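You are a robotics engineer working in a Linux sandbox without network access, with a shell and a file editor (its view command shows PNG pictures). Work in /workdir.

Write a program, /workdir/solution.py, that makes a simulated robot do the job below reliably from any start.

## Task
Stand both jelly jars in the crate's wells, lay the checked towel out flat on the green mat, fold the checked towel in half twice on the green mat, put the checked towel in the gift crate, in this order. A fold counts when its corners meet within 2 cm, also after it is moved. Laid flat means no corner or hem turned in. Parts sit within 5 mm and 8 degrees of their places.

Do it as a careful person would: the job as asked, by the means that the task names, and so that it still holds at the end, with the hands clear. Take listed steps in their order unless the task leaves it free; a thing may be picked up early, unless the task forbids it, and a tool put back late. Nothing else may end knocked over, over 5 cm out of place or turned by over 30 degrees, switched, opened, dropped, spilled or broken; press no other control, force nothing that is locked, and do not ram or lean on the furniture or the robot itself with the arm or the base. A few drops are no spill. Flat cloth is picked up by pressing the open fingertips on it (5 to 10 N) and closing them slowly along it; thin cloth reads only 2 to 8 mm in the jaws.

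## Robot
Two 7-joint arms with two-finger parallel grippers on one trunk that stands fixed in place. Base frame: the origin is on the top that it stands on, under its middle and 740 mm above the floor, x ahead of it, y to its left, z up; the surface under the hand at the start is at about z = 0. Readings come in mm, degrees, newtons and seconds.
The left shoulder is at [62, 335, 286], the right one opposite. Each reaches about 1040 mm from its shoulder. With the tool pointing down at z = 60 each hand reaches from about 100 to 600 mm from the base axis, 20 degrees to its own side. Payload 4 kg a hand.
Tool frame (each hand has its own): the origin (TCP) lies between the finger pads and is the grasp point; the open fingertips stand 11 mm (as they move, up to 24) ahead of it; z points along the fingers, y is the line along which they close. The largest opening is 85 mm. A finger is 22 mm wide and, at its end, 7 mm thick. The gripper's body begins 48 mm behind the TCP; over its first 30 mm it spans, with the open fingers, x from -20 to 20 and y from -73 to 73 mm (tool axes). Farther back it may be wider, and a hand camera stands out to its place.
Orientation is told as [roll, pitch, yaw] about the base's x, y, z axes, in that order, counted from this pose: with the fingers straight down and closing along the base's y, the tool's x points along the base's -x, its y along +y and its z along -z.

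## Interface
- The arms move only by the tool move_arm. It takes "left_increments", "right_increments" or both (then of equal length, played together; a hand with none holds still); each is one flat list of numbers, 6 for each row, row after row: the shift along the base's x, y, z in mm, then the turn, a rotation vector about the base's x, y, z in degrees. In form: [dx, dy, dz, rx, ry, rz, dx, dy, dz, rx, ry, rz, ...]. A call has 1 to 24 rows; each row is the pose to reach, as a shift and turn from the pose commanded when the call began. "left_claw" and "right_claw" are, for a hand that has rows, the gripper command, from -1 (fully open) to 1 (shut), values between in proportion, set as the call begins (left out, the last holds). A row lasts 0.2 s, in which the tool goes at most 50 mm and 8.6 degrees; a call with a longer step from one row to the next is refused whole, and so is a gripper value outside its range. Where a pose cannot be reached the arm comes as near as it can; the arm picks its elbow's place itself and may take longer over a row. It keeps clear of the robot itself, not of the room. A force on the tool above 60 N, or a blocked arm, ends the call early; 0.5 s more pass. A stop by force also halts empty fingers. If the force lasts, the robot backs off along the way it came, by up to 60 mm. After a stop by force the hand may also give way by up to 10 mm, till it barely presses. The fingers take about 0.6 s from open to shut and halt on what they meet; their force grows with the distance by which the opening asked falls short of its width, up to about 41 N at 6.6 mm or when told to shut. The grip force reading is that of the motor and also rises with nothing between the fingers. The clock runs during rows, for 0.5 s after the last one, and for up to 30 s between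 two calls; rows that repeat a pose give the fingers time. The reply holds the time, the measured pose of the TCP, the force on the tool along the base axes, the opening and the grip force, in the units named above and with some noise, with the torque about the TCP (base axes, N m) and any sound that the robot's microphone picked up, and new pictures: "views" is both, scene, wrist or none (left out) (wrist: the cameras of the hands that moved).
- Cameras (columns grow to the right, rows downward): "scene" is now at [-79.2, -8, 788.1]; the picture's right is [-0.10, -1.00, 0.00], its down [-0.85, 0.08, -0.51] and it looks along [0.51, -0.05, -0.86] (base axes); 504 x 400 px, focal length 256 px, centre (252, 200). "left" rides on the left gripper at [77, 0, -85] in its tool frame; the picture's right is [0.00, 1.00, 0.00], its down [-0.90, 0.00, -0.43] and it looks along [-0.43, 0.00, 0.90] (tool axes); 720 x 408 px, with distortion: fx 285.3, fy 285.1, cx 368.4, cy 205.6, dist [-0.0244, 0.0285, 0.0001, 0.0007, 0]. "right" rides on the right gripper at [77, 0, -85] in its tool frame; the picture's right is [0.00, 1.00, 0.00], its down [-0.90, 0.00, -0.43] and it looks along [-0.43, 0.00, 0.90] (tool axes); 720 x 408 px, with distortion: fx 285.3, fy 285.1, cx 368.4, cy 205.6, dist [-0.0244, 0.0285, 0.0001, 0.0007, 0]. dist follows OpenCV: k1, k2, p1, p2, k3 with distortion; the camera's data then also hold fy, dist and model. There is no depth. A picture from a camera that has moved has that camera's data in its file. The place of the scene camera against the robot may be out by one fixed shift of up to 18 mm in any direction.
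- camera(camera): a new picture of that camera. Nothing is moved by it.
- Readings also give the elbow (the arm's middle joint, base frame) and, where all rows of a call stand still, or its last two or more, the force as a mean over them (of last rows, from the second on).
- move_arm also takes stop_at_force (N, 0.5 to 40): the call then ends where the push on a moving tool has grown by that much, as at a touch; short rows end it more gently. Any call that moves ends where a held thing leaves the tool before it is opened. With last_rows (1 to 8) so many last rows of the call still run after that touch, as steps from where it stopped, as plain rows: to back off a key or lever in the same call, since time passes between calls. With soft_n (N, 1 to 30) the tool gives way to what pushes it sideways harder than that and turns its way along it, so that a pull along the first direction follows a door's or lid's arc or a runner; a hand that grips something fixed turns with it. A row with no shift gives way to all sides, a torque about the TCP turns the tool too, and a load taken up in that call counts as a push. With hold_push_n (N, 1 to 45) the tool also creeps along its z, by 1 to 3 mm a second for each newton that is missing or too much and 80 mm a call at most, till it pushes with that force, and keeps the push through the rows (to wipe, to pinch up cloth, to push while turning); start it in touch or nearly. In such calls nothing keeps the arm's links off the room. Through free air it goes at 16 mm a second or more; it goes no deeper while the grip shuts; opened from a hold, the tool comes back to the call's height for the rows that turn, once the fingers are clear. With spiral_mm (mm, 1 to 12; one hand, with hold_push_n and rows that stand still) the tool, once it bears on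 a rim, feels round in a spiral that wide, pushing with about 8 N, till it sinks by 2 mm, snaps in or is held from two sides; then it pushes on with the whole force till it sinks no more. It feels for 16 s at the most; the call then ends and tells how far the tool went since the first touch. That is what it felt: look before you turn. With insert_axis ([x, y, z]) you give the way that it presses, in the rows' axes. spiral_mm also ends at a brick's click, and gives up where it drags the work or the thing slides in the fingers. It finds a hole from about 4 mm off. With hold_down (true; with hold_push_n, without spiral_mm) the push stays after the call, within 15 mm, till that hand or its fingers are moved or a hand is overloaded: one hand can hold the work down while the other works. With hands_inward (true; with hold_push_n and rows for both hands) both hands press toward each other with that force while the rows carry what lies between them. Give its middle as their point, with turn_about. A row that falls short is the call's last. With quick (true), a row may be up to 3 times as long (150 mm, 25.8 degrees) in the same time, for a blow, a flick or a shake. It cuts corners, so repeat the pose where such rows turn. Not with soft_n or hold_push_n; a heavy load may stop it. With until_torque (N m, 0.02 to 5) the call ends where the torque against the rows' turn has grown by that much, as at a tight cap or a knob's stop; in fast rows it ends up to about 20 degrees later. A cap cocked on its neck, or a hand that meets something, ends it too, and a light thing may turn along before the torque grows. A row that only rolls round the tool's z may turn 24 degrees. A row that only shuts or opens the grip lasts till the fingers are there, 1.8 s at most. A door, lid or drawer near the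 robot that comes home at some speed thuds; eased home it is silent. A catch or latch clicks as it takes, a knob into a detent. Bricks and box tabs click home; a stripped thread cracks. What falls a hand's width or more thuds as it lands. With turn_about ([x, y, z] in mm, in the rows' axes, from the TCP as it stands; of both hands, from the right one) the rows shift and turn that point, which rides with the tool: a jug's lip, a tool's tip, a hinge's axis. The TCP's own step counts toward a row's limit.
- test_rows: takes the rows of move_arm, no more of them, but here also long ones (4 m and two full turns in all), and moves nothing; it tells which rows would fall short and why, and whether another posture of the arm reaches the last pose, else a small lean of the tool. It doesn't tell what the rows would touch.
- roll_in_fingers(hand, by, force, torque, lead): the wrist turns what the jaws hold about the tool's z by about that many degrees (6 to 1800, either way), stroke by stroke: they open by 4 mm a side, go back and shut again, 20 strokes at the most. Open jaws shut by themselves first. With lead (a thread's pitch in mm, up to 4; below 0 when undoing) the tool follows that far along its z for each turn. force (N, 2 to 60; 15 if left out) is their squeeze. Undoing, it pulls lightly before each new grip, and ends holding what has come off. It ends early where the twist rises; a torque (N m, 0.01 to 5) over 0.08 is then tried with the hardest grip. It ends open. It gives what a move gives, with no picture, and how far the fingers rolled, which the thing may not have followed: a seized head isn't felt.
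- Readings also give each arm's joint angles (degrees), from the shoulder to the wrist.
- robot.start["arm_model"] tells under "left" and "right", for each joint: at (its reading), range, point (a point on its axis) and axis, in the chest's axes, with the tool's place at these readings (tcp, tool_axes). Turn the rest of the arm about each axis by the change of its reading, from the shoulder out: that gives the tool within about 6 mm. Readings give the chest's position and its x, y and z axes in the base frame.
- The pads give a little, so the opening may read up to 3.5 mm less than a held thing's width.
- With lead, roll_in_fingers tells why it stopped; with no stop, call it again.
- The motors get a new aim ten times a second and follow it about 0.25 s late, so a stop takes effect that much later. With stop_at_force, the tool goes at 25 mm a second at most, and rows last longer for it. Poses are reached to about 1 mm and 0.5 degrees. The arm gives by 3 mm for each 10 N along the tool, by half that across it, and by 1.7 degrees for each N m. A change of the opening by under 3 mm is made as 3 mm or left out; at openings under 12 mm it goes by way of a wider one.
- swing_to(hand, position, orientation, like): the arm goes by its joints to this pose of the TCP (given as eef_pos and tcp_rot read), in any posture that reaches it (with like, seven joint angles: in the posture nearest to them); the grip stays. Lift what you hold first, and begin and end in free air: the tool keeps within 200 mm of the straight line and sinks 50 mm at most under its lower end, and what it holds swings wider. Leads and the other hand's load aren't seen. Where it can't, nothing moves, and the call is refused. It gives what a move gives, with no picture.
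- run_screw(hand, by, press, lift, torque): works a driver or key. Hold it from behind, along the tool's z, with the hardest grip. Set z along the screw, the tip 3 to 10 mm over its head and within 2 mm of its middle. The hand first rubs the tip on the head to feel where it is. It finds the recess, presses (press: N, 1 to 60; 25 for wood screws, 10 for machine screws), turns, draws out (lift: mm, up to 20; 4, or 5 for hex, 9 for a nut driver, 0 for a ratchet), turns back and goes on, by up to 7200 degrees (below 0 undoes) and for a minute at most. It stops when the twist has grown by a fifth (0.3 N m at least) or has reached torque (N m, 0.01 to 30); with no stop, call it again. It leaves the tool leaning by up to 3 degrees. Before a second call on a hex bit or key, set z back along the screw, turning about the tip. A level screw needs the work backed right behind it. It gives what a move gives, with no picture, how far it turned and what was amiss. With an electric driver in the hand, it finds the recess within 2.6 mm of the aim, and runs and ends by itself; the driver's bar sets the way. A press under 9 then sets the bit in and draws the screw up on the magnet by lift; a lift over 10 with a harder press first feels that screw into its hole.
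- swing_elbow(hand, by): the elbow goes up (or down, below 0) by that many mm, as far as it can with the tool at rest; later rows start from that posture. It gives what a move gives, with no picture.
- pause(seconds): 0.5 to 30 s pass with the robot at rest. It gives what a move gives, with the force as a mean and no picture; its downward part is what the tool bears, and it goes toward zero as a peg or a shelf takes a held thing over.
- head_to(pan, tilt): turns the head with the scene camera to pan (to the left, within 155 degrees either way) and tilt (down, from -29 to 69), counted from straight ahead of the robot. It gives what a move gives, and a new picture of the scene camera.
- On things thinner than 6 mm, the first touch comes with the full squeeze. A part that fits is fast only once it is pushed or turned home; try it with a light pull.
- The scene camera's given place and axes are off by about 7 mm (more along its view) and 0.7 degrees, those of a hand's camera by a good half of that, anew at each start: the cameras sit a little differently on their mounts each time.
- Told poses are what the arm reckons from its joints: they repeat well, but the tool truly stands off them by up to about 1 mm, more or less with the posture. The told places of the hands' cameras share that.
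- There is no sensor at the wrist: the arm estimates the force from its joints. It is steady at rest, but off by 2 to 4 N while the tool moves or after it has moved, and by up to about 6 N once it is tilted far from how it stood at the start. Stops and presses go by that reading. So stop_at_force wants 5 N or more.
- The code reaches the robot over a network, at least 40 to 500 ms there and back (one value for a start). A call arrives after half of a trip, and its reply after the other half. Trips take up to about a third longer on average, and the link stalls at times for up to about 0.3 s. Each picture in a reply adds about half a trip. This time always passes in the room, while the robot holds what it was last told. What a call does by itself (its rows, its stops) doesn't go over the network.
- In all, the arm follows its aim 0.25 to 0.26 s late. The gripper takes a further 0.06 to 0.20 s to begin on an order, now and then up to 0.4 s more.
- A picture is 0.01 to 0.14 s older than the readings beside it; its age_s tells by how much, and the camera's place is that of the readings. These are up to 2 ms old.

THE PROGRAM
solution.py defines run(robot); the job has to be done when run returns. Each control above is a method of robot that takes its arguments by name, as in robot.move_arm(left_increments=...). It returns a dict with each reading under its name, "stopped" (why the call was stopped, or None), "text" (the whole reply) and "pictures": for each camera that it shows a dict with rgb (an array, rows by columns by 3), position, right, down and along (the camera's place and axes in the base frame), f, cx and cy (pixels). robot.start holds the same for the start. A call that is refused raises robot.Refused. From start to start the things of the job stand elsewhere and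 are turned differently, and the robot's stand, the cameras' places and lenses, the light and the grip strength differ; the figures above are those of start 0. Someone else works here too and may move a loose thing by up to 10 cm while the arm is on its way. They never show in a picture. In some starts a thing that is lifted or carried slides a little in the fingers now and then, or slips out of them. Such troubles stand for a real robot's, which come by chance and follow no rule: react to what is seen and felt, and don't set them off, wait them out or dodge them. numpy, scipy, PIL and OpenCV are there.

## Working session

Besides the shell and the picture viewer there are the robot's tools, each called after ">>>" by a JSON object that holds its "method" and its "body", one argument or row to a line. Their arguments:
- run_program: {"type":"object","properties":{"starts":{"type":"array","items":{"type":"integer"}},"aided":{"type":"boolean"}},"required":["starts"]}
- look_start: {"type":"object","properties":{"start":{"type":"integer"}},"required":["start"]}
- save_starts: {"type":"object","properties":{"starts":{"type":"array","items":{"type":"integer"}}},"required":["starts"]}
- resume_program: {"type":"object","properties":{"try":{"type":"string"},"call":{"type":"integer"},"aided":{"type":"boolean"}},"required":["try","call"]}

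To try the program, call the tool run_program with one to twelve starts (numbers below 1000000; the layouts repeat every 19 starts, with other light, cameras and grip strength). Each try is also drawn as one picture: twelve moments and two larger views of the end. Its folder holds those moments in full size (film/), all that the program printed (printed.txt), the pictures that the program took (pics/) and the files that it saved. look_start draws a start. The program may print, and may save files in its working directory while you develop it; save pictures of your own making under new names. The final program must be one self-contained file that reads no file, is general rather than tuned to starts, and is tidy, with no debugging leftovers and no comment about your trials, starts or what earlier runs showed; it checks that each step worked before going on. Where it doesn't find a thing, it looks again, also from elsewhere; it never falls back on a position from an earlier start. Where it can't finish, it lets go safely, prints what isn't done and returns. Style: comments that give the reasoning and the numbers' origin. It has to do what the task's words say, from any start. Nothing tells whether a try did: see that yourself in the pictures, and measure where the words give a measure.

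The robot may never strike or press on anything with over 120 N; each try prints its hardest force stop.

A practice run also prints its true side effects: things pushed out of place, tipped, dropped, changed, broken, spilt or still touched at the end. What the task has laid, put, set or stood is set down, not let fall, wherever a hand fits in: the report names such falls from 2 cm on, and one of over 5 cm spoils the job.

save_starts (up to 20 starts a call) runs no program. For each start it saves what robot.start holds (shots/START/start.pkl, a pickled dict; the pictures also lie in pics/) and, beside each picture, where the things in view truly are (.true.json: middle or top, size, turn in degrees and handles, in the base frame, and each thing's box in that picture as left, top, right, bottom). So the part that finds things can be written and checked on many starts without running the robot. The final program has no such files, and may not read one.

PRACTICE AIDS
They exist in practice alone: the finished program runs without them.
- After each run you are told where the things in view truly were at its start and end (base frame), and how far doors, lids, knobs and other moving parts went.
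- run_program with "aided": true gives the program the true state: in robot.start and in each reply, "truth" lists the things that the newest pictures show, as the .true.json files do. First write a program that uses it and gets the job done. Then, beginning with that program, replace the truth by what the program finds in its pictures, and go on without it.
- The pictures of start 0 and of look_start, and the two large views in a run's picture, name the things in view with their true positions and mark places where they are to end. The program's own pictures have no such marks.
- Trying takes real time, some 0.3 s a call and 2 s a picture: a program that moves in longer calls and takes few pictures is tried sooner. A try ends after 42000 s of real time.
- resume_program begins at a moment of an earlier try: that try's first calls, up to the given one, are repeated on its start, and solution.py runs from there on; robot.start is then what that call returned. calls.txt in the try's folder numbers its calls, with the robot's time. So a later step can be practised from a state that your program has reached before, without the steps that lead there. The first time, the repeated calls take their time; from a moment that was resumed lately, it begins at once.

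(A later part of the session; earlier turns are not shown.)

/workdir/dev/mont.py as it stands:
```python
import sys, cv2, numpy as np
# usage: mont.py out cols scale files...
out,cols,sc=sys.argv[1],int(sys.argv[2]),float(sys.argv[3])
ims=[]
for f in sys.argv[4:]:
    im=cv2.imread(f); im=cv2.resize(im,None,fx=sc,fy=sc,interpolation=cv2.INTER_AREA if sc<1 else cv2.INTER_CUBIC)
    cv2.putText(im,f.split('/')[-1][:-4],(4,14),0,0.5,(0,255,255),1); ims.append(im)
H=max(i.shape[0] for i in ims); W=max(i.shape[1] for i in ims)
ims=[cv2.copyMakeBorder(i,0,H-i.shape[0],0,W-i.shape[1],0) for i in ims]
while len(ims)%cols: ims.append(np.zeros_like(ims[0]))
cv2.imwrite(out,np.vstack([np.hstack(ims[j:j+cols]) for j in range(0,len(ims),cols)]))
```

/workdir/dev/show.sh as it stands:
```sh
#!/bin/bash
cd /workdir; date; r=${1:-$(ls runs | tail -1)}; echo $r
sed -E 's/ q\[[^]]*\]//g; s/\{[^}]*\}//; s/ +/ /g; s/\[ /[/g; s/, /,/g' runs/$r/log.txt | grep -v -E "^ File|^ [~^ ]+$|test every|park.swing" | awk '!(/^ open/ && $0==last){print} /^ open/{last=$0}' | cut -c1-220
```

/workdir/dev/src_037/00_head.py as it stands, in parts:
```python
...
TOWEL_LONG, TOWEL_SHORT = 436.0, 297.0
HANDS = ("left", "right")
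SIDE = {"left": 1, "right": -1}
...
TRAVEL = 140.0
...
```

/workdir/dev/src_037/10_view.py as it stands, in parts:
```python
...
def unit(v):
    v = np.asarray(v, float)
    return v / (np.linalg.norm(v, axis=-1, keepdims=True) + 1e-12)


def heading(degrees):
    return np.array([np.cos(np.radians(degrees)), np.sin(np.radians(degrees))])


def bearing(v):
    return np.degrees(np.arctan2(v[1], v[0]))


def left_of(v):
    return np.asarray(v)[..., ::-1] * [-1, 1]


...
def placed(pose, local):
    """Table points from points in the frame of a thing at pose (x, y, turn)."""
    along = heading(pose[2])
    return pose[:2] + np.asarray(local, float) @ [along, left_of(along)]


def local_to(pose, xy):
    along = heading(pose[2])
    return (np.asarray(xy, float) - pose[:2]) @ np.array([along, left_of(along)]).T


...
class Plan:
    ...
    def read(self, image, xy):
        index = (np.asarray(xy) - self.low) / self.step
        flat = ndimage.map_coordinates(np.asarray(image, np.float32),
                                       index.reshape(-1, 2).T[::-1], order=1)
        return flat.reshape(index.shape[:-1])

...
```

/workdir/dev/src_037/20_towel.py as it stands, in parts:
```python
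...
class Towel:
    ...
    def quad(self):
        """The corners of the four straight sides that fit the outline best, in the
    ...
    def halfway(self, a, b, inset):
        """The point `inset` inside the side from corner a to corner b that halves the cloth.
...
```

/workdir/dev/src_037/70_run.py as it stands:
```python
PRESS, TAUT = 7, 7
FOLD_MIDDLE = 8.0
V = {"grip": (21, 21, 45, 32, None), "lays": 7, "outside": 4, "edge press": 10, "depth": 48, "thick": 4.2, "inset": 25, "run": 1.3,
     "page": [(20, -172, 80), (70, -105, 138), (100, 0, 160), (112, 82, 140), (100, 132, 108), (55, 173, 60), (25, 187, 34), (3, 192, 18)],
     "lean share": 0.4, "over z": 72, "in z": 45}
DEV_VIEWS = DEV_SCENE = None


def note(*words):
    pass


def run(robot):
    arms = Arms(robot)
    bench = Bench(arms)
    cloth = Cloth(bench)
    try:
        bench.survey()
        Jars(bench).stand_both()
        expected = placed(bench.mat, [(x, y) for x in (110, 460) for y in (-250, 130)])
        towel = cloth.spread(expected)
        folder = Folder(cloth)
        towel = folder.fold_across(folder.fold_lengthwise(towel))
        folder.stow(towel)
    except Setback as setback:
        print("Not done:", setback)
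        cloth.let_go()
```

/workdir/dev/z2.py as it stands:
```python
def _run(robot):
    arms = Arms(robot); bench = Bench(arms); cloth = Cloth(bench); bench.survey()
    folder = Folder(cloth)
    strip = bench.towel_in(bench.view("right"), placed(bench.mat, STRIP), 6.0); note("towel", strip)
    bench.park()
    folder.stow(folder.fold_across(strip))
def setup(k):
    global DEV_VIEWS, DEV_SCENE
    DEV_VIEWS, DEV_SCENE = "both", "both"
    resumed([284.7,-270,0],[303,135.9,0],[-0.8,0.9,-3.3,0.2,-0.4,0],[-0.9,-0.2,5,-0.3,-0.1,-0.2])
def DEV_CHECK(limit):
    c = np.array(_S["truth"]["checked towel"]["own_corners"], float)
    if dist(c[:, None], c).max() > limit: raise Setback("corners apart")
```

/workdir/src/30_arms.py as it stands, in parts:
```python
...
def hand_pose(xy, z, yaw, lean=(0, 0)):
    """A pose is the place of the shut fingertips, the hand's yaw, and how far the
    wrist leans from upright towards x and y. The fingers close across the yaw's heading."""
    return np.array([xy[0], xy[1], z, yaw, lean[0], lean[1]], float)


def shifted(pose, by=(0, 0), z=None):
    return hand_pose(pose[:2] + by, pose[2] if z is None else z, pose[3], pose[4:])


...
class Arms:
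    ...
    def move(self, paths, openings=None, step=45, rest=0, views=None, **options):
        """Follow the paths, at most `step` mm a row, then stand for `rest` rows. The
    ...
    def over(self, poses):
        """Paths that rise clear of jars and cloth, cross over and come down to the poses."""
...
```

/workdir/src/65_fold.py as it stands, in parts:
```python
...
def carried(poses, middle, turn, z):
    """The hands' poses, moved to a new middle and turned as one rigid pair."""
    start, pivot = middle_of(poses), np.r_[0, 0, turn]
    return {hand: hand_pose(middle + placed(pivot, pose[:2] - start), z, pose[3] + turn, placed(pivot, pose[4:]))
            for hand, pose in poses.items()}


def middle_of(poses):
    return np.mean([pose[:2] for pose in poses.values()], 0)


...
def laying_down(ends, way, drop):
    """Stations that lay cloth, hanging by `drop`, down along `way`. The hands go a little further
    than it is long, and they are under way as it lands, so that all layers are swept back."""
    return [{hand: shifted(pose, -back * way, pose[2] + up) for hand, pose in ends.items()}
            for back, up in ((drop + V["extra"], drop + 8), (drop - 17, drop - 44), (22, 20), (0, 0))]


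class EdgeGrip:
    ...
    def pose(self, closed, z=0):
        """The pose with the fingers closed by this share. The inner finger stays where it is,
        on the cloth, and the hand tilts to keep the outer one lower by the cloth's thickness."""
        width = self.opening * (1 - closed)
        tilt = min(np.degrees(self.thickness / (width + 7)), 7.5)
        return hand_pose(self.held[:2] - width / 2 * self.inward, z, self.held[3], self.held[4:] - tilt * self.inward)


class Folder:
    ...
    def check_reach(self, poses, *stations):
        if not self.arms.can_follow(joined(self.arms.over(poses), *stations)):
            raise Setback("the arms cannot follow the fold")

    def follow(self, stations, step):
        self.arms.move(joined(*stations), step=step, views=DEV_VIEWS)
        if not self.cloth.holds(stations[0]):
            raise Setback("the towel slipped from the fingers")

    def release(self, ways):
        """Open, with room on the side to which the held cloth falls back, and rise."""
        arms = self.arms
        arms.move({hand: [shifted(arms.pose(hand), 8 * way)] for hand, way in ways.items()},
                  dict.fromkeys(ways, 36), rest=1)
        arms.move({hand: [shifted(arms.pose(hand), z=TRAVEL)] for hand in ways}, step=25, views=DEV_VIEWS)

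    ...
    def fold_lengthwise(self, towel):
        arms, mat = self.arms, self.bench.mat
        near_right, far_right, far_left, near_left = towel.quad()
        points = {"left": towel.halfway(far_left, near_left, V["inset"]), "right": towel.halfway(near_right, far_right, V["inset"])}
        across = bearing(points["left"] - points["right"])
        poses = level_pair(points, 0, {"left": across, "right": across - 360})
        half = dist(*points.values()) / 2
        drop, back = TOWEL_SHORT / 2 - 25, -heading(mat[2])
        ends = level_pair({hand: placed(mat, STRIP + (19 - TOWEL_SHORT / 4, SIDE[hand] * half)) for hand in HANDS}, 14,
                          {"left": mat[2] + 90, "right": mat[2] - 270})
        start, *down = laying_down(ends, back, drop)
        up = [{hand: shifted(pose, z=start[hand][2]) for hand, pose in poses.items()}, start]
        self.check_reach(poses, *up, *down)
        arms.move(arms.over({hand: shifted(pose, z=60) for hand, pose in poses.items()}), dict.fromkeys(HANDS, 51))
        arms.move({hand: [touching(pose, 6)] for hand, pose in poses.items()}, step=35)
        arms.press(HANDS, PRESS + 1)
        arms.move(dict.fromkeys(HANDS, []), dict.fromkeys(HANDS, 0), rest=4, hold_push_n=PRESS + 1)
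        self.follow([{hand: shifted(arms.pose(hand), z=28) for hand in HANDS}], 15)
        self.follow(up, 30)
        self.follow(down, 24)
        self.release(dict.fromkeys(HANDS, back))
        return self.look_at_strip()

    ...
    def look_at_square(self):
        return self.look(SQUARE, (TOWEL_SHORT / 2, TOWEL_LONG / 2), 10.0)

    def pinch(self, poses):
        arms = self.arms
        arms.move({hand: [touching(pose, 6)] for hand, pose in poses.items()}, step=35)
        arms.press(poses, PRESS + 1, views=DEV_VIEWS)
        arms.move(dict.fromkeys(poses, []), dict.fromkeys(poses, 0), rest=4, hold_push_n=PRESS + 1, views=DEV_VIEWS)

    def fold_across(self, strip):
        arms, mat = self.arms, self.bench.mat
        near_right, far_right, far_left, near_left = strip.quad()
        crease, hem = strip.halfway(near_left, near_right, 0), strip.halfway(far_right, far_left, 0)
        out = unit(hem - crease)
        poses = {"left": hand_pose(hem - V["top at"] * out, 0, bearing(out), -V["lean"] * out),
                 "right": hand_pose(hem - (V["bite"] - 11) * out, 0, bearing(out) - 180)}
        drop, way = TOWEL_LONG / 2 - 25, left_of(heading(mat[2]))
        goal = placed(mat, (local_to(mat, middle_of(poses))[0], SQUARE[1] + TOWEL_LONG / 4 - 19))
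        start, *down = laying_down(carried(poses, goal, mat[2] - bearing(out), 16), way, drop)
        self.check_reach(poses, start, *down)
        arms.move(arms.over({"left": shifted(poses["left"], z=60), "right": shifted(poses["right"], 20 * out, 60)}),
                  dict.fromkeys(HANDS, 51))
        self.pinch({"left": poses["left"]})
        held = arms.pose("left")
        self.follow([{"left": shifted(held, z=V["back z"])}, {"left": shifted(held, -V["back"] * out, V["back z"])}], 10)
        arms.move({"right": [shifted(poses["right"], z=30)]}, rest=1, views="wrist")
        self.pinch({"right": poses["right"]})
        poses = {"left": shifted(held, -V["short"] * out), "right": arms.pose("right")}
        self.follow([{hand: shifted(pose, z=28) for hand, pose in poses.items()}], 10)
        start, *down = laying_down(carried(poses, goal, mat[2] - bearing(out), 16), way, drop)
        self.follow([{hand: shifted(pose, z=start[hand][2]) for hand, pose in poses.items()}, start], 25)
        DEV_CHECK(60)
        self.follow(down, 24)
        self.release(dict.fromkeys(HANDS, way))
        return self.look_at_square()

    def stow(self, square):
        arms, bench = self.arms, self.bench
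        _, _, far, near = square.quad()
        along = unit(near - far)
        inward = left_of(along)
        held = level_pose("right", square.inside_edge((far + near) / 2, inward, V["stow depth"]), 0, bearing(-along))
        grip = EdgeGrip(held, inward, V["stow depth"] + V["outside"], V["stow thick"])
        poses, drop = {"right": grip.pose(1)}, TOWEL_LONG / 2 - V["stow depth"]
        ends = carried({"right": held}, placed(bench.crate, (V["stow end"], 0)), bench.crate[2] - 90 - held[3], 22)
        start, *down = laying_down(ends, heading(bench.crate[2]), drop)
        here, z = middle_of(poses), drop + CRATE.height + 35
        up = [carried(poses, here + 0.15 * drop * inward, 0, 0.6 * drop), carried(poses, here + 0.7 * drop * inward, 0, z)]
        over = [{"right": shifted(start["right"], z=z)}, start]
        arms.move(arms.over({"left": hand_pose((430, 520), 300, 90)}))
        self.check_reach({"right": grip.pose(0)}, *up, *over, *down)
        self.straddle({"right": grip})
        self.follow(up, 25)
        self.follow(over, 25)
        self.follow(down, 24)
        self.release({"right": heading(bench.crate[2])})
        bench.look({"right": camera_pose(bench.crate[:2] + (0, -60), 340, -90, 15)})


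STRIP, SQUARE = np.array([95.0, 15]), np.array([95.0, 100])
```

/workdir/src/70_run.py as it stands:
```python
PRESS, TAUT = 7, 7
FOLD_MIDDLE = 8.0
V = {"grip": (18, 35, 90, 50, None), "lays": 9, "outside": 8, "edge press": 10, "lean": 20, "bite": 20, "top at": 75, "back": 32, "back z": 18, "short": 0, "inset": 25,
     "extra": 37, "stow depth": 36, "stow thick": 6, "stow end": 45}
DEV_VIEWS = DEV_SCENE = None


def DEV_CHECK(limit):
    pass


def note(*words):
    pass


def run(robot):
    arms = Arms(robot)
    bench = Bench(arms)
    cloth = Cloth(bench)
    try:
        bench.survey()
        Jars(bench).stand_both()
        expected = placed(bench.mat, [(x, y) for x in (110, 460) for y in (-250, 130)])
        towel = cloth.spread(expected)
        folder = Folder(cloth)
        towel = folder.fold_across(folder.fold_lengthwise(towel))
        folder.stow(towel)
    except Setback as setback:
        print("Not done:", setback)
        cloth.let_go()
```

View /workdir/view/m.png

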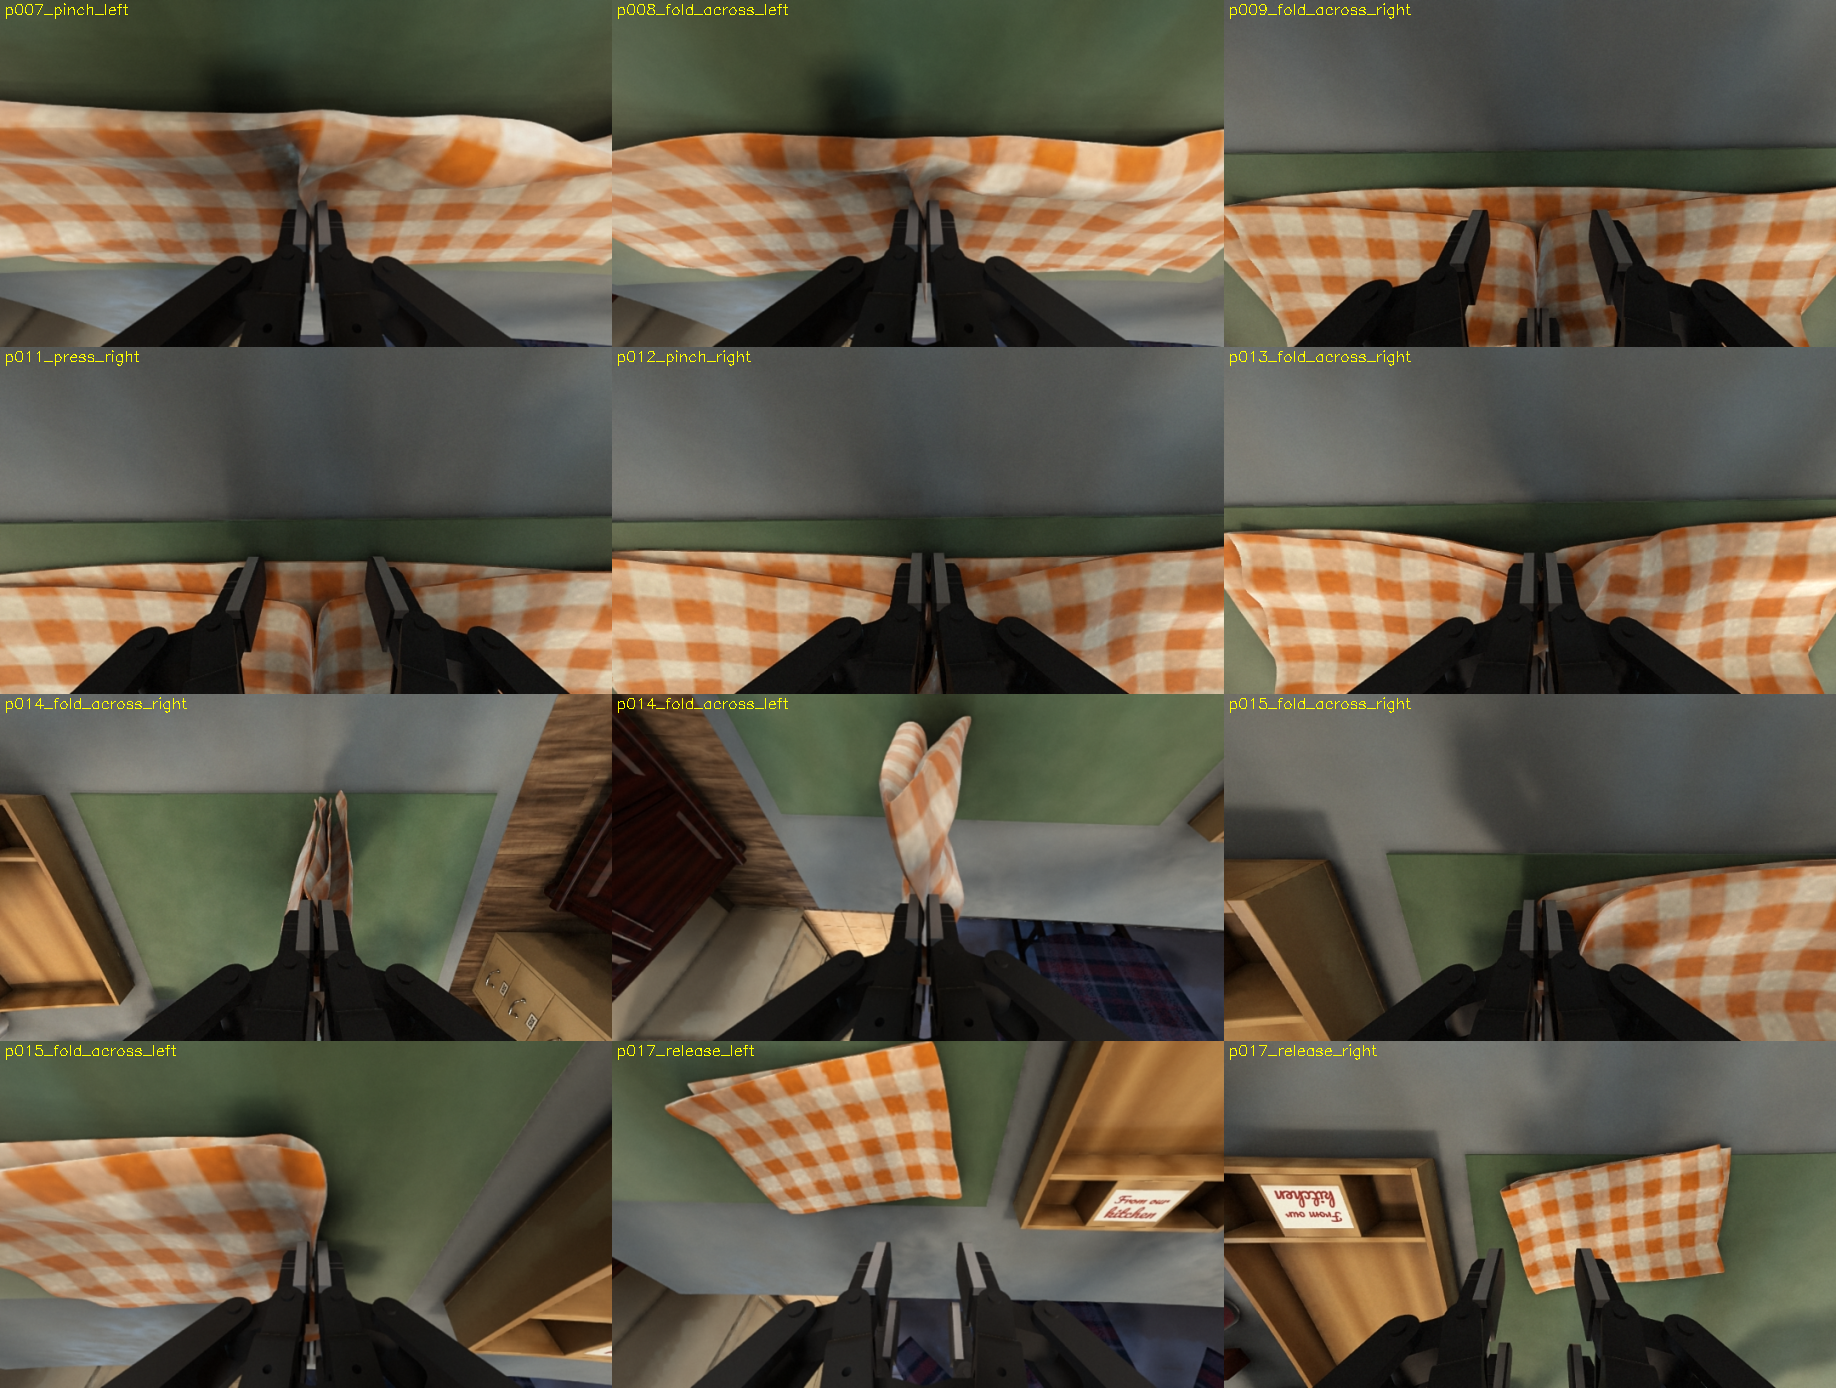

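View /workdir/runs/042_start7/film.png

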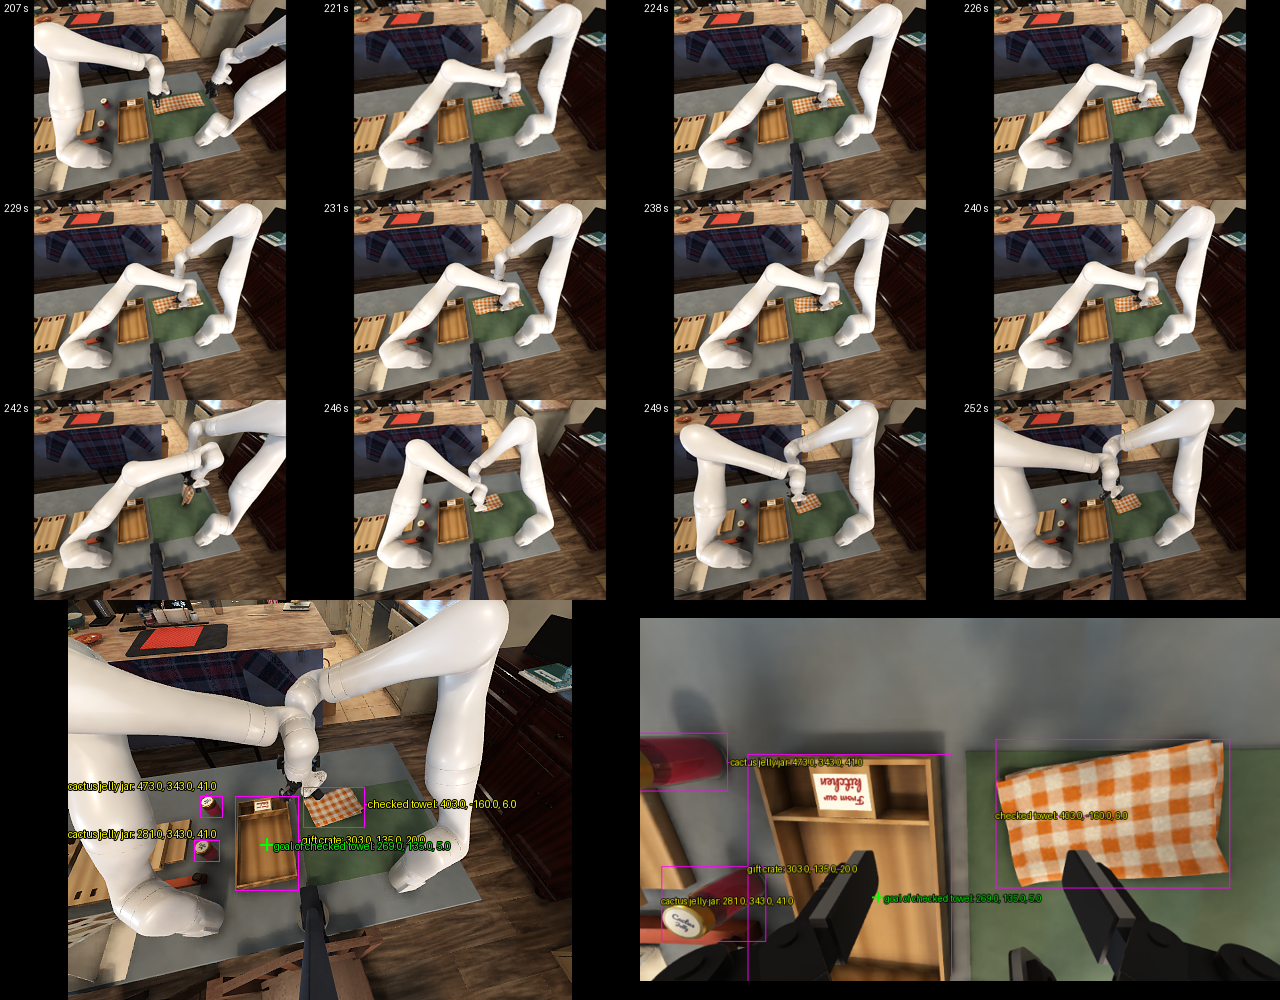

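```bash
cd /workdir; python3 - <<'E'
p='src/65_fold.py'; s=open(p).read()
s=s.replace('''        out = unit(hem - crease)
        poses = {"left": hand_pose(hem - V["top at"]''','''        out = unit(hem - crease)
        hem = hem - V["aside"] * left_of(out)
        poses = {"left": hand_pose(hem - V["top at"]''')
s=s.replace('''goal = placed(mat, (local_to(mat, middle_of(poses))[0], SQUARE[1] + TOWEL_LONG / 4 - 19))''','''goal = placed(mat, SQUARE + (TOWEL_SHORT / 4 - (hem - middle_of(poses)) @ out, TOWEL_LONG / 4 - 19))''')
s=s.replace('''                  dict.fromkeys(HANDS, 51))
        self.pinch({"left"''','''                  {"left": V["top open"], "right": 51})
        self.pinch({"left"''')
s=s.replace('''"right": arms.pose("right")}
''','''"right": np.r_[arms.pose("right")[:4], V["right lean"] * out]}
''')
s=s.replace('''        self.release(dict.fromkeys(HANDS, way))
        return self.look_at_square()''','''        self.release(dict.fromkeys(HANDS, way))
        arms.move({hand: [shifted(arms.pose(hand), (0, 120 * SIDE[hand]), TRAVEL + 40)] for hand in HANDS})
        return self.look_at_square()''')
s=s.replace("np.array([95.0, 100])","np.array([80.0, 100])")
open(p,'w').write(s)
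p='src/70_run.py'; s=open(p).read()
s=s.replace('"top at": 75, "back": 32, "back z": 18, "short": 0,','"top at": 103, "back": 28, "back z": 18, "short": 5, "aside": 3, "top open": 44, "right lean": 8,')
open(p,'w').write(s)
E
dev/build.sh dev/z2.py
```

```text
1629 solution.py
```

>>> {"method": "resume_program", "body": {
  "try": "039_start7",
  "call": 79,
  "aided": true
}}

```text
start 7: the program ran to its end; ended at 242 s after 14 calls; force stops 0; side effects: gift towel is still touched; picture: runs/043_start7/film.png
truly, at the start (base frame, mm): cactus jelly jar middle [473.0, 343.0, 41.0], turned 130.0 degrees; cactus jelly jar middle [281.0, 343.0, 41.0], turned -121.0 degrees; checked towel middle [612.0, -312.0, 19.0], its own corners [[735.0, -411.0, 16.0], [636.0, -414.0, 5.0], [522.0, -248.0, 1.0], [665.0, -242.0, 24.0]], 22% lying open; green mat top [285.0, -270.0, 2.0], turned 90.0 degrees; gift crate top [269.0, 135.0, 5.0], turned 90.0 degrees; gift crate middle [303.0, 135.0, 20.0], turned 90.0 degrees
truly, at the end (base frame, mm): cactus jelly jar middle [473.0, 343.0, 41.0], turned 130.0 degrees; checked towel middle [364.0, -308.0, 124.0], its own corners [[411.0, -288.0, 4.0], [415.0, -277.0, 16.0], [456.0, -326.0, 51.0], [445.0, -306.0, 42.0]], 9% lying open; green mat top [285.0, -270.0, 2.0], turned 90.0 degrees; gift crate top [269.0, 135.0, 5.0], turned 90.0 degrees
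0.49 | _run
    folder.stow(folder.fold_across(strip))
                ~~~~~~~~~~~~~~~~~~^^^^^^^
  File "solution.py", line 1468, in fold_across
    DEV_CHECK(60)
    ~~~~~~~~~^^^^
  File "solution.py", line 1629, in DEV_CHECK
    if dist(c[:, None], c).max() > limit: raise Setback("corners apart")
                                          ^^^^^^^^^^^^^^^^^^^^^^^^^^^^^^
<run_path>.Setback: corners apart
 | sim 242s wall 215s
```

```bash
cd /workdir; dev/show.sh; ls runs/$(ls runs | tail -1)/*.png | xargs -n1 basename | tr '\n' ' '
```

```text
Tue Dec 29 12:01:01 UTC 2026
043_start7
TOWEL 0 area 0.49 open 0.5 top 19.0 own [[447,-39,3],[451,-41,9],[451,-472,5],[444,-471,3]] d03 432 d12 431 d01 7 d23 7 dmax 433
3 fold_across t 221.3 l:[357.7 -259. 60.2 -0.6 -20.3 0. ] F[-1.4,0.2,0.1] w43.7 r:[471.1 -259.2 60. -180. 0.3 -0.1] F[-0.4,0.2,1.8] w51.1
4 fold_across.pinch t 222.2 l:[357.4 -257.7 10.7 -0.6 -19.8 0. ] F[-1.3,1.1,1.8] w43.7
5 pinch.press t 224.0 l:[360.4 -258. 5. -0.6 -19.7 -0.1] F[-2.9,0.9,6.6] w43.9
6 fold_across.pinch t 227.0 l:[362.3 -257.4 7.1 -0.8 -19.8 0.1] F[-1.5,3.8,8.3] w1.9
 open 0.48 top 23.0 own [[438,-43,7],[441,-53,9],[444,-462,4],[440,-468,3]] d03 425 d12 409 d01 11 d23 7 dmax 425
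7 fold_across t 228.7 l:[332.3 -256.8 13. -0.8 -19.7 0.2] F[0.5,-1.2,0.6] w1.9
 open 0.46 top 32.0 own [[437,-51,7],[439,-67,9],[444,-447,5],[439,-462,3]] d03 411 d12 380 d01 16 d23 16 dmax 411
8 fold_across t 229.8 r:[451.2 -258.8 30.2 -180.7 -0.1 0. ] F[0.0,0.5,0.8] w51.1
9 fold_across.pinch t 230.6 r:[451.6 -259.7 7.1 -180.7 -0. -0. ] F[-0.3,0.5,3.1] w51.1
10 pinch.press t 232.6 r:[451.9 -258.6 1.1 -180.7 -0.1 0. ] F[-0.4,0.3,4.0] w51.6
11 pinch.press t 234.4 r:[452. -258.6 0.9 -180.7 0. 0.1] F[-1.1,0.4,7.7] w51.6
12 fold_across.pinch t 237.5 r:[451.7 -260.8 4.5 -180.6 0. 0.1] F[-0.3,-3.1,7.8] w1.7
 open 0.46 top 37.0 own [[437,-51,7],[439,-68,9],[462,-425,5],[459,-437,3]] d03 387 d12 358 d01 17 d23 13 dmax 387
13 fold_across t 238.8 l:[357.8 -258.1 28.1 -0.3 -19.9 0.2] F[-0.9,-0.2,1.7] w1.9 r:[451.1 -259.6 24.7 -180.5 7.9 -0.3] F[0.0,1.3,-0.2] w1.7
 open 0.45 top 45.0 own [[436,-50,6],[438,-65,8],[463,-427,4],[460,-436,3]] d03 387 d12 363 d01 15 d23 10 dmax 387
14 fold_across t 241.9 l:[335.5 -308.4 216.9 -0.5 -20.3 1.1] F[-0.8,0.4,0.7] w1.9 r:[430.8 -311. 216.6 -180.2 8.2 0.1] F[-1.5,2.3,0.9] w1.7
 open 0.09 top 242.0 own [[411,-288,4],[416,-279,16],[454,-327,51],[443,-307,42]] d03 53 d12 71 d01 16 d23 25 dmax 75
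Traceback (most recent call last):
<run_path>.Setback: corners apart

film.png p005_press_left.png p005_press_scene.png p006_pinch_left.png p006_pinch_scene.png p007_fold_across_left.png p007_fold_across_scene.png p008_fold_across_right.png p010_press_right.png p010_press_scene.png p011_press_right.png p011_press_scene.png p012_pinch_right.png p012_pinch_scene.png p013_fold_across_left.png p013_fold_across_right.png p013_fold_across_scene.png p014_fold_across_left.png p014_fold_across_right.png p014_fold_across_scene.png t01_000.png 
```

```bash
cd /workdir; r=runs/043_start7; python3 dev/mont.py view/m.png 3 0.85 $r/p006_pinch_left.png $r/p007_fold_across_left.png $r/p008_fold_across_right.png $r/p011_press_right.png $r/p012_pinch_right.png $r/p013_fold_across_right.png
```

```text
(no output)
```

View /workdir/view/m.png

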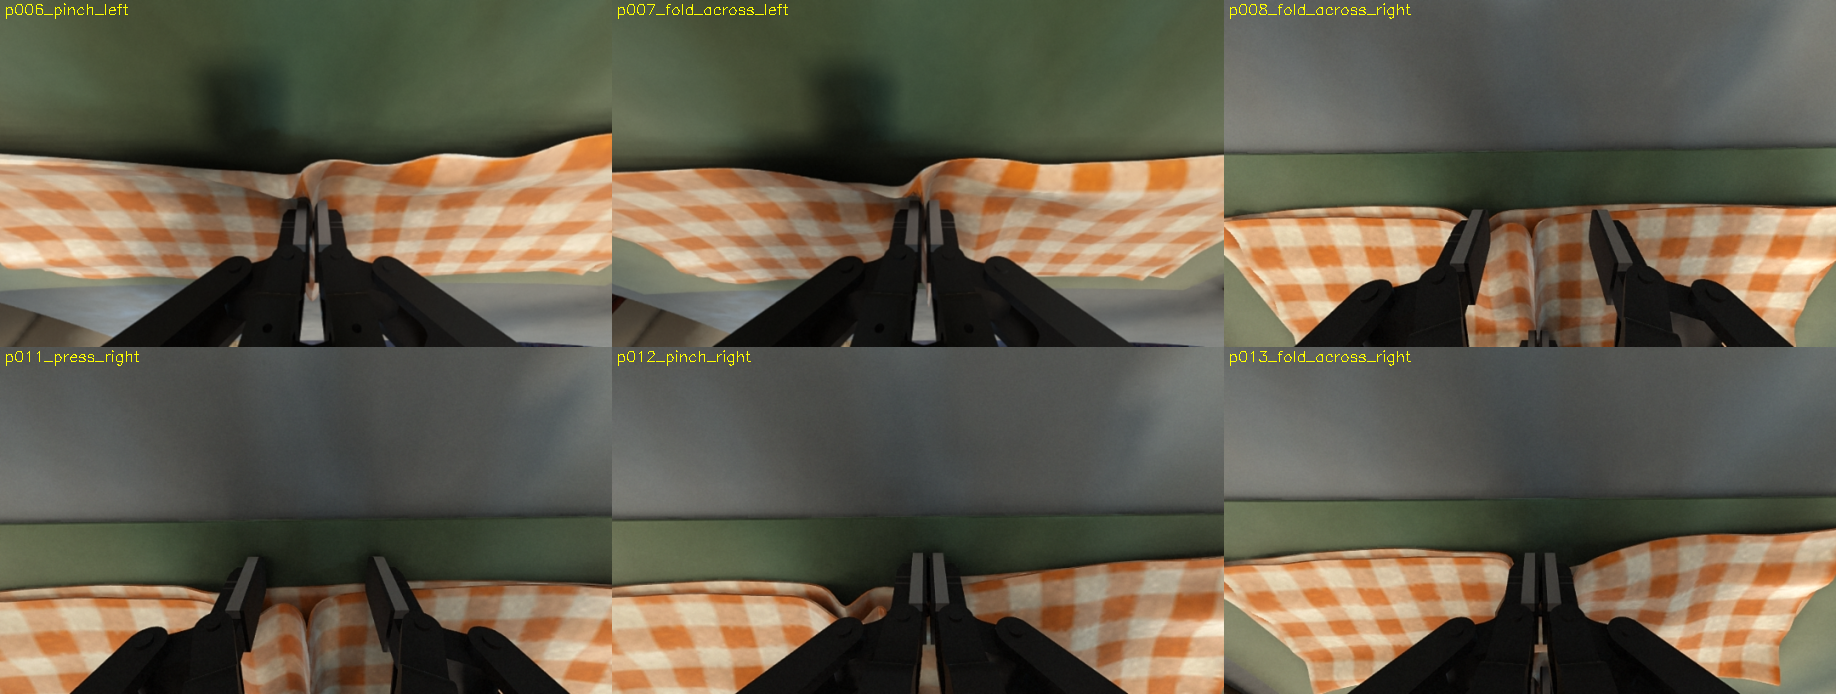

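```bash
cd /workdir; python3 - <<'E'
p='src/65_fold.py'; s=open(p).read()
a=s.index('    def fold_across'); b=s.index('    def stow')
s=s[:a]+'''    def take_bottom_hem(self, hem, out):
        arms = self.arms
        top = hand_pose(hem - V["top at"] * out, 0, bearing(out), -V["lean"] * out)
        bottom = hand_pose(hem - (V["bite"] - 11) * out, 0, bearing(out) - 180)
        arms.move(arms.over({"left": shifted(top, z=60), "right": shifted(bottom, 20 * out, 60)}),
                  {"left": V["top open"], "right": 51})
        self.pinch({"left": top})
        top = arms.pose("left")
        self.follow([{"left": shifted(top, z=V["back z"])}, {"left": shifted(top, -V["back"] * out, V["back z"])}], 10)
        arms.move({"right": [shifted(bottom, z=30)]}, rest=1, views="wrist")
        self.pinch({"right": bottom})
        self.follow([{"right": hand_pose(arms.pose("right")[:2], 13, bottom[3], V["right lean"] * out)}], 10)
        self.follow([{"left": shifted(top, -V["short"] * out, 16)}], 10)
        arms.move({"left": []}, {"left": 30}, rest=2, views=DEV_VIEWS)
        arms.move({"left": [shifted(top, -20 * out, 55)]}, {"left": 51})

    def fold_across(self, strip):
        arms, mat = self.arms, self.bench.mat
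        near_right, far_right, far_left, near_left = strip.quad()
        crease, hem = strip.halfway(near_left, near_right, 0), strip.halfway(far_right, far_left, 0)
        out = unit(hem - crease)
        crease, hem = crease - V["aside"] * left_of(out), hem - V["aside"] * left_of(out)
        poses = {"left": hand_pose(crease + V["crease in"] * out, 0, bearing(out), -V["crease lean"] * out),
                 "right": hand_pose(hem - (V["bite"] - 11) * out, 0, bearing(out) - 180, V["right lean"] * out)}
        drop, way = TOWEL_LONG / 2 - 25, left_of(heading(mat[2]))
        goal = placed(mat, SQUARE + (TOWEL_SHORT / 4 - (hem - middle_of(poses)) @ out, TOWEL_LONG / 4 - 19))
        start, *down = laying_down(carried(poses, goal, mat[2] - bearing(out), 16), way, drop)
        self.check_reach(poses, start, *down)
        self.take_bottom_hem(hem, out)
        arms.move({"left": [shifted(poses["left"], z=45)]}, views=DEV_VIEWS)
        self.pinch({"left": poses["left"]})
        poses = {hand: arms.pose(hand) for hand in HANDS}
        self.follow([{hand: shifted(pose, z=28) for hand, pose in poses.items()}], 10)
        start, *down = laying_down(carried(poses, goal, mat[2] - bearing(out), 16), way, drop)
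        self.follow([{hand: shifted(pose, z=start[hand][2]) for hand, pose in poses.items()}, start], 25)
        DEV_CHECK(60)
        self.follow(down, 24)
        self.release(dict.fromkeys(HANDS, way))
        arms.move({hand: [shifted(arms.pose(hand), (0, 120 * SIDE[hand]), TRAVEL + 40)] for hand in HANDS})
        return self.look_at_square()

'''+s[b:]
open(p,'w').write(s)
p='src/70_run.py'; s=open(p).read()
s=s.replace('"top at": 103, "back": 28, "back z": 18, "short": 5, "aside": 3, "top open": 44, "right lean": 8,','"top at": 72, "back": 32, "back z": 18, "short": 4, "aside": 3, "top open": 51, "right lean": 14, "crease in": 24, "crease lean": 12,')
open(p,'w').write(s)
E
dev/build.sh dev/z2.py
```

```text
1641 solution.py
```

>>> {"method": "resume_program", "body": {
  "try": "039_start7",
  "call": 79,
  "aided": true
}}

```text
start 7: the program ran to its end; ended at 317 s after 46 calls; force stops 0; side effects: none; picture: runs/044_start7/film.png
truly, at the start (base frame, mm): cactus jelly jar middle [473.0, 343.0, 41.0], turned 130.0 degrees; cactus jelly jar middle [281.0, 343.0, 41.0], turned -121.0 degrees; checked towel middle [612.0, -312.0, 19.0], its own corners [[735.0, -411.0, 16.0], [636.0, -414.0, 5.0], [522.0, -248.0, 1.0], [665.0, -242.0, 24.0]], 22% lying open; green mat top [285.0, -270.0, 2.0], turned 90.0 degrees; gift crate top [269.0, 135.0, 5.0], turned 90.0 degrees; gift crate middle [303.0, 135.0, 20.0], turned 90.0 degrees
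truly, at the end (base frame, mm): cactus jelly jar middle [473.0, 343.0, 41.0], turned 130.0 degrees; cactus jelly jar middle [281.0, 343.0, 41.0], turned -121.0 degrees; checked towel middle [230.0, 140.0, 20.0], its own corners [[241.0, 41.0, 11.0], [160.0, 81.0, 9.0], [158.0, 69.0, 10.0], [190.0, 174.0, 6.0]], 26% lying open; green mat top [285.0, -270.0, 2.0], turned 90.0 degrees; gift crate top [269.0, 135.0, 5.0], turned 90.0 degrees; gift crate middle [303.0, 135.0, 20.0], turned 90.0 degrees; press lid middle [348.0, 515.0, 21.0], turned 90.0 degrees; press base middle [310.0, 730.0, 14.0], turned 90.0 degrees; press lever middle [190.0, 480.0, 25.0], turned 180.0 degrees
0.49 | 0.26[16,11,19,25] | sim 317s wall 576s
```

```bash
cd /workdir; dev/show.sh; ls runs/$(ls runs | tail -1)/*.png | xargs -n1 basename | tr '\n' ' '
```

```text
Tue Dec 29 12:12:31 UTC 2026
044_start7
TOWEL 0 area 0.49 open 0.5 top 19.0 own [[447,-39,3],[451,-41,9],[451,-472,5],[444,-471,3]] d03 432 d12 431 d01 7 d23 7 dmax 433
3 fold_across.take_bottom_hem t 221.4 l:[388.3 -258.9 59.9 -0.5 -20. 0.2] F[-0.8,-0.5,-0.6] w51.1 r:[470.7 -259.2 59.9 -180.4 0.3 -0.1] F[-0.1,0.0,2.1] w51.1
4 take_bottom_hem.pinch t 222.5 l:[389. -257.8 11.4 -0.5 -20. 0.2] F[-1.3,0.8,2.2] w51.1
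5 pinch.press t 224.3 l:[392.3 -258.6 4.2 -0.5 -20. 0.2] F[-1.7,-0.2,5.6] w51.6
6 pinch.press t 226.2 l:[392.2 -258.7 4. -0.5 -19.9 0.1] F[-2.2,0.9,7.2] w51.6
7 take_bottom_hem.pinch t 232.8 l:[393.5 -258.2 7.7 -0.5 -20. 0.3] F[-0.5,0.3,7.4] w6.0
8 fold_across.take_bottom_hem t 234.7 l:[359.9 -257.5 13.3 -0.6 -20. 0.2] F[-1.2,-0.4,0.3] w1.9
 open 0.49 top 37.0 own [[443,-42,8],[454,-75,8],[456,-441,4],[443,-468,3]] d03 426 d12 366 d01 35 d23 30 dmax 426
9 fold_across.take_bottom_hem t 235.8 r:[451.2 -259.3 29.8 -180.5 -0. -0. ] F[0.1,0.2,1.2] w51.1
10 take_bottom_hem.pinch t 236.6 r:[451.4 -259.5 8.1 -180.5 0.1 -0. ] F[-1.2,1.1,2.7] w51.1
11 pinch.press t 238.4 r:[451.6 -259.6 1.2 -180.5 -0. -0. ] F[-0.2,-0.5,6.1] w51.1
12 take_bottom_hem.pinch t 244.9 r:[453.1 -257.7 4.7 -180.5 -0.4 -0.2] F[-0.6,3.0,8.1] w5.5
13 fold_across.take_bottom_hem t 246.4 r:[452. -259. 10.4 -180.5 14.4 -0. ] F[-1.2,0.5,1.2] w2.4
 open 0.47 top 47.0 own [[466,-65,9],[471,-99,8],[471,-423,4],[461,-450,3]] d03 385 d12 324 d01 34 d23 29 dmax 385
14 fold_across.take_bottom_hem t 247.7 l:[389.4 -257.9 15.3 -0.5 -19.9 0.2] F[-2.0,0.4,0.5] w1.9
 open 0.46 top 48.0 own [[466,-64,8],[472,-98,8],[470,-431,5],[461,-450,3]] d03 386 d12 333 d01 35 d23 21 dmax 386
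15 fold_across.take_bottom_hem t 249.4 l:[389.3 -258. 15.5 -0.5 -20. 0.2] F[-1.8,0.4,0.4] w30.0
 open 0.46 top 44.0 own [[466,-64,8],[472,-98,8],[470,-431,5],[461,-450,3]] d03 386 d12 333 d01 35 d23 21 dmax 386
16 fold_across.take_bottom_hem t 250.3 l:[373.8 -258.4 56. -0.5 -20. 0.3] F[-1.9,0.4,-0.7] w51.1
17 fold_across t 251.1 l:[339.3 -257.7 45. -0.6 -12. 0.2] F[-1.0,-1.2,0.9] w51.1
18 fold_across.pinch t 251.9 l:[337.9 -259.6 10.4 -0.6 -12. 0.2] F[-1.1,-0.2,1.9] w51.1
19 pinch.press t 253.7 l:[339.4 -259.2 2.6 -0.6 -11.9 0.1] F[-2.1,0.4,4.9] w51.1
20 pinch.press t 255.6 l:[339.4 -259.4 2.4 -0.6 -11.8 0.1] F[-2.4,1.2,7.1] w51.6
21 fold_across.pinch t 258.9 l:[341. -258.4 6.7 -0.7 -12.2 -0.2] F[-0.7,2.6,8.0] w8.4
 open 0.43 top 46.0 own [[458,-66,8],[465,-98,8],[461,-433,5],[450,-451,3]] d03 385 d12 335 d01 33 d23 21 dmax 385
22 fold_across t 260.7 l:[339.8 -258.6 23. -0.8 -12.1 0.1] F[-0.2,0.0,-0.8] w3.1 r:[451.6 -259.4 27.7 -180.5 14.3 -0. ] F[-0.9,1.0,-0.3] w2.4
 open 0.43 top 60.0 own [[450,-71,7],[458,-103,8],[461,-433,5],[451,-451,3]] d03 380 d12 330 d01 33 d23 21 dmax 380
23 fold_across t 263.6 l:[317.7 -310.7 217.2 0.1 -13.2 3.5] F[0.1,1.5,-0.9] w3.1 r:[429.1 -309.6 216.9 -180. 14.3 -0.1] F[-0.6,2.2,0.8] w2.4
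 open 0.07 top 245.0 own [[426,-331,22],[423,-288,31],[434,-342,41],[418,-338,20]] d03 11 d12 56 d01 44 d23 27 dmax 56
24 fold_across t 267.5 l:[317.9 -79.7 16.8 0. -12.3 -0.1] F[-0.5,-0.6,1.8] w3.1 r:[429.2 -79.4 15.7 -179.9 14.4 0.4] F[-0.5,-0.4,1.1] w2.4
 open 0.24 top 43.0 own [[426,-271,3],[419,-252,3],[426,-260,9],[411,-277,5]] d03 16 d12 12 d01 20 d23 23 dmax 26
25 fold_across.release t 268.6 l:[318.3 -71.9 16.2 0. -12.3 -0.1] F[-0.4,0.0,0.3] w36.5 r:[429.4 -71.6 16.2 -179.9 14.4 0.2] F[-0.2,-1.0,0.8] w36.5
26 fold_across.release t 270.3 l:[318.2 -72. 140.3 0. -12.2 -0.1] F[-0.1,-0.4,-0.8] w36.5 r:[429.3 -72.2 140.8 -180. 14.3 0.2] F[-1.3,1.3,0.0] w36.5
 open 0.27 top 25.0 own [[428,-268,3],[421,-250,3],[429,-255,9],[413,-274,5]] d03 16 d12 11 d01 19 d23 25 dmax 25
27 fold_across t 271.8 l:[318.2 48.2 180. -0.2 -12.1 -0.3] F[-0.6,-0.1,0.4] w36.5 r:[429. -192.2 179.8 -179.9 14.3 0.1] F[-1.5,1.3,0.7] w36.5
29 look_at_towel.look t 276.7 l:[420. 150.3 259.8 90. -0.1 -0.2] F[-1.0,-0.7,0.0] w85.2 r:[287.4 -169.6 217.6 -180.1 -12. 0. ] F[1.7,-0.4,1.3] w85.2
TOWEL 30 area 0.26 open 0.27 top 25.0 own [[428,-268,3],[421,-250,3],[429,-255,9],[413,-274,5]] d03 16 d12 11 d01 19 d23 25 dmax 25
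NOTE quad [[280.0,-259.0],[431.0,-276.0],[440.0,-37.0],[292.0,-44.0]] sides [151.9 238.9 148. 215.7] lacking [2.8 12.1 10. 4.6] area 1.022
31 stow t 287.6 l:[429.6 518.9 301.3 89.9 -0.1 0.1] F[-0.7,-0.3,0.0] w85.2
33 stow.straddle t 292.7 r:[365.7 -54.3 69.3 2.7 -0.4 6.7] F[-0.6,1.1,1.5] w43.7
34 stow.straddle t 293.6 r:[366.2 -53.9 9.8 2.7 -0.3 6.8] F[-0.9,0.7,1.5] w43.7
35 straddle.press t 295.4 r:[366.9 -53.2 3.5 2.7 -0.4 6.3] F[-1.6,1.3,8.8] w44.4
 open 0.28 top 25.0 own [[428,-268,3],[421,-250,3],[429,-255,9],[413,-274,5]] d03 16 d12 11 d01 19 d23 25 dmax 25
36 stow.straddle t 296.5 r:[366.6 -54.8 4.7 2.9 -0.3 6.8] F[-0.7,8.1,8.3] w35.5
37 stow.straddle t 297.4 r:[366.5 -64.2 5.2 2.8 -0.3 8. ] F[0.1,7.7,8.4] w24.0
38 stow.straddle t 298.4 r:[366.8 -70.6 5.2 2.7 -0.6 7.9] F[0.3,6.2,9.1] w14.9
39 stow.straddle t 299.8 r:[367.4 -76.2 5.2 2.6 -0.3 7.6] F[0.4,4.7,9.0] w2.9
 open 0.25 top 28.0 own [[427,-272,3],[422,-253,3],[428,-260,9],[412,-278,4]] d03 16 d12 11 d01 20 d23 25 dmax 27
40 stow.straddle t 300.9 r:[366.3 -79.6 24.4 2.4 -0.1 7.8] F[-0.4,1.8,-0.6] w2.4
 open 0.25 top 40.0 own [[427,-272,3],[422,-253,3],[428,-260,9],[412,-278,4]] d03 16 d12 11 d01 20 d23 25 dmax 27
41 stow t 303.9 r:[374. -203. 257.5 2.5 -0.3 7.6] F[-1.1,2.6,-0.4] w2.4
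 open 0.13 top 273.0 own [[366,-129,3],[417,-227,55],[428,-231,61],[301,-237,3]] d03 126 d12 13 d01 122 d23 140 dmax 140
42 stow t 308.4 r:[128.8 135.9 211.5 -89.8 -0.1 0.1] F[-0.4,0.1,2.3] w2.4
 open 0.15 top 227.0 own [[238,46,8],[122,101,20],[112,92,13],[180,165,6]] d03 132 d12 15 d01 129 d23 100 dmax 134
43 stow t 311.9 r:[348.7 136.5 21.7 -89.8 -0. -0. ] F[-1.3,0.2,1.9] w2.4
 open 0.25 top 60.0 own [[241,41,11],[160,82,10],[157,70,10],[190,173,6]] d03 142 d12 12 d01 91 d23 108 dmax 142
44 stow.release t 313.0 r:[355.7 135.9 21.3 -90.3 -0.1 0. ] F[-0.6,1.9,1.0] w36.5
45 stow.release t 314.7 r:[356. 136.1 140.8 -90.3 -0.1 0. ] F[-0.5,2.9,-1.4] w36.5
 open 0.26 top 61.0 own [[241,41,11],[160,81,9],[158,69,10],[190,174,6]] d03 143 d12 12 d01 90 d23 110 dmax 143
46 stow.look t 317.2 r:[303.2 29.5 215.4 -89.8 0.3 -15.1] F[-0.1,2.5,0.2] w85.2
film.png p005_press_left.png p005_press_scene.png p006_press_left.png p006_press_scene.png p007_pinch_left.png p007_pinch_scene.png p008_take_bottom_hem_left.png p008_take_bottom_hem_scene.png p009_take_bottom_hem_right.png p011_press_right.png p011_press_scene.png p012_pinch_right.png p012_pinch_scene.png p013_take_bottom_hem_right.png p013_take_bottom_hem_scene.png p014_take_bottom_hem_left.png p014_take_bottom_hem_scene.png p015_take_bottom_hem_left.png p015_take_bottom_hem_scene.png p017_fold_across_left.png p017_fold_across_scene.png p019_press_left.png p019_press_scene.png p020_press_left.png p020_press_scene.png p021_pinch_left.png p021_pinch_scene.png p022_fold_across_left.png p022_fold_across_right.png p022_fold_across_scene.png p023_fold_across_left.png p023_fold_across_right.png p023_fold_across_scene.png p024_fold_across_left.png p024_fold_across_right.png p024_fold_across_scene.png p026_release_left.png p026_release_right.png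 p026_release_scene.png p029_look_left.png p029_look_right.png p035_press_right.png p035_press_scene.png p039_straddle_right.png p039_straddle_scene.png p040_straddle_right.png p040_straddle_scene.png p041_stow_right.png p041_stow_scene.png p042_stow_right.png p042_stow_scene.png p043_stow_right.png p043_stow_scene.png p045_release_right.png p045_release_scene.png p046_look_right.png t01_000.png t02_030.png 
```

```bash
cd /workdir; r=runs/044_start7; python3 dev/mont.py view/m.png 3 0.85 $r/p009_take_bottom_hem_right.png $r/p012_pinch_right.png $r/p013_take_bottom_hem_right.png $r/p017_fold_across_left.png $r/p022_fold_across_right.png $r/p023_fold_across_right.png $r/p023_fold_across_left.png $r/p024_fold_across_right.png $r/p026_release_right.png $r/p029_look_right.png $r/p035_press_right.png $r/p040_straddle_right.png
```

```text
(no output)
```

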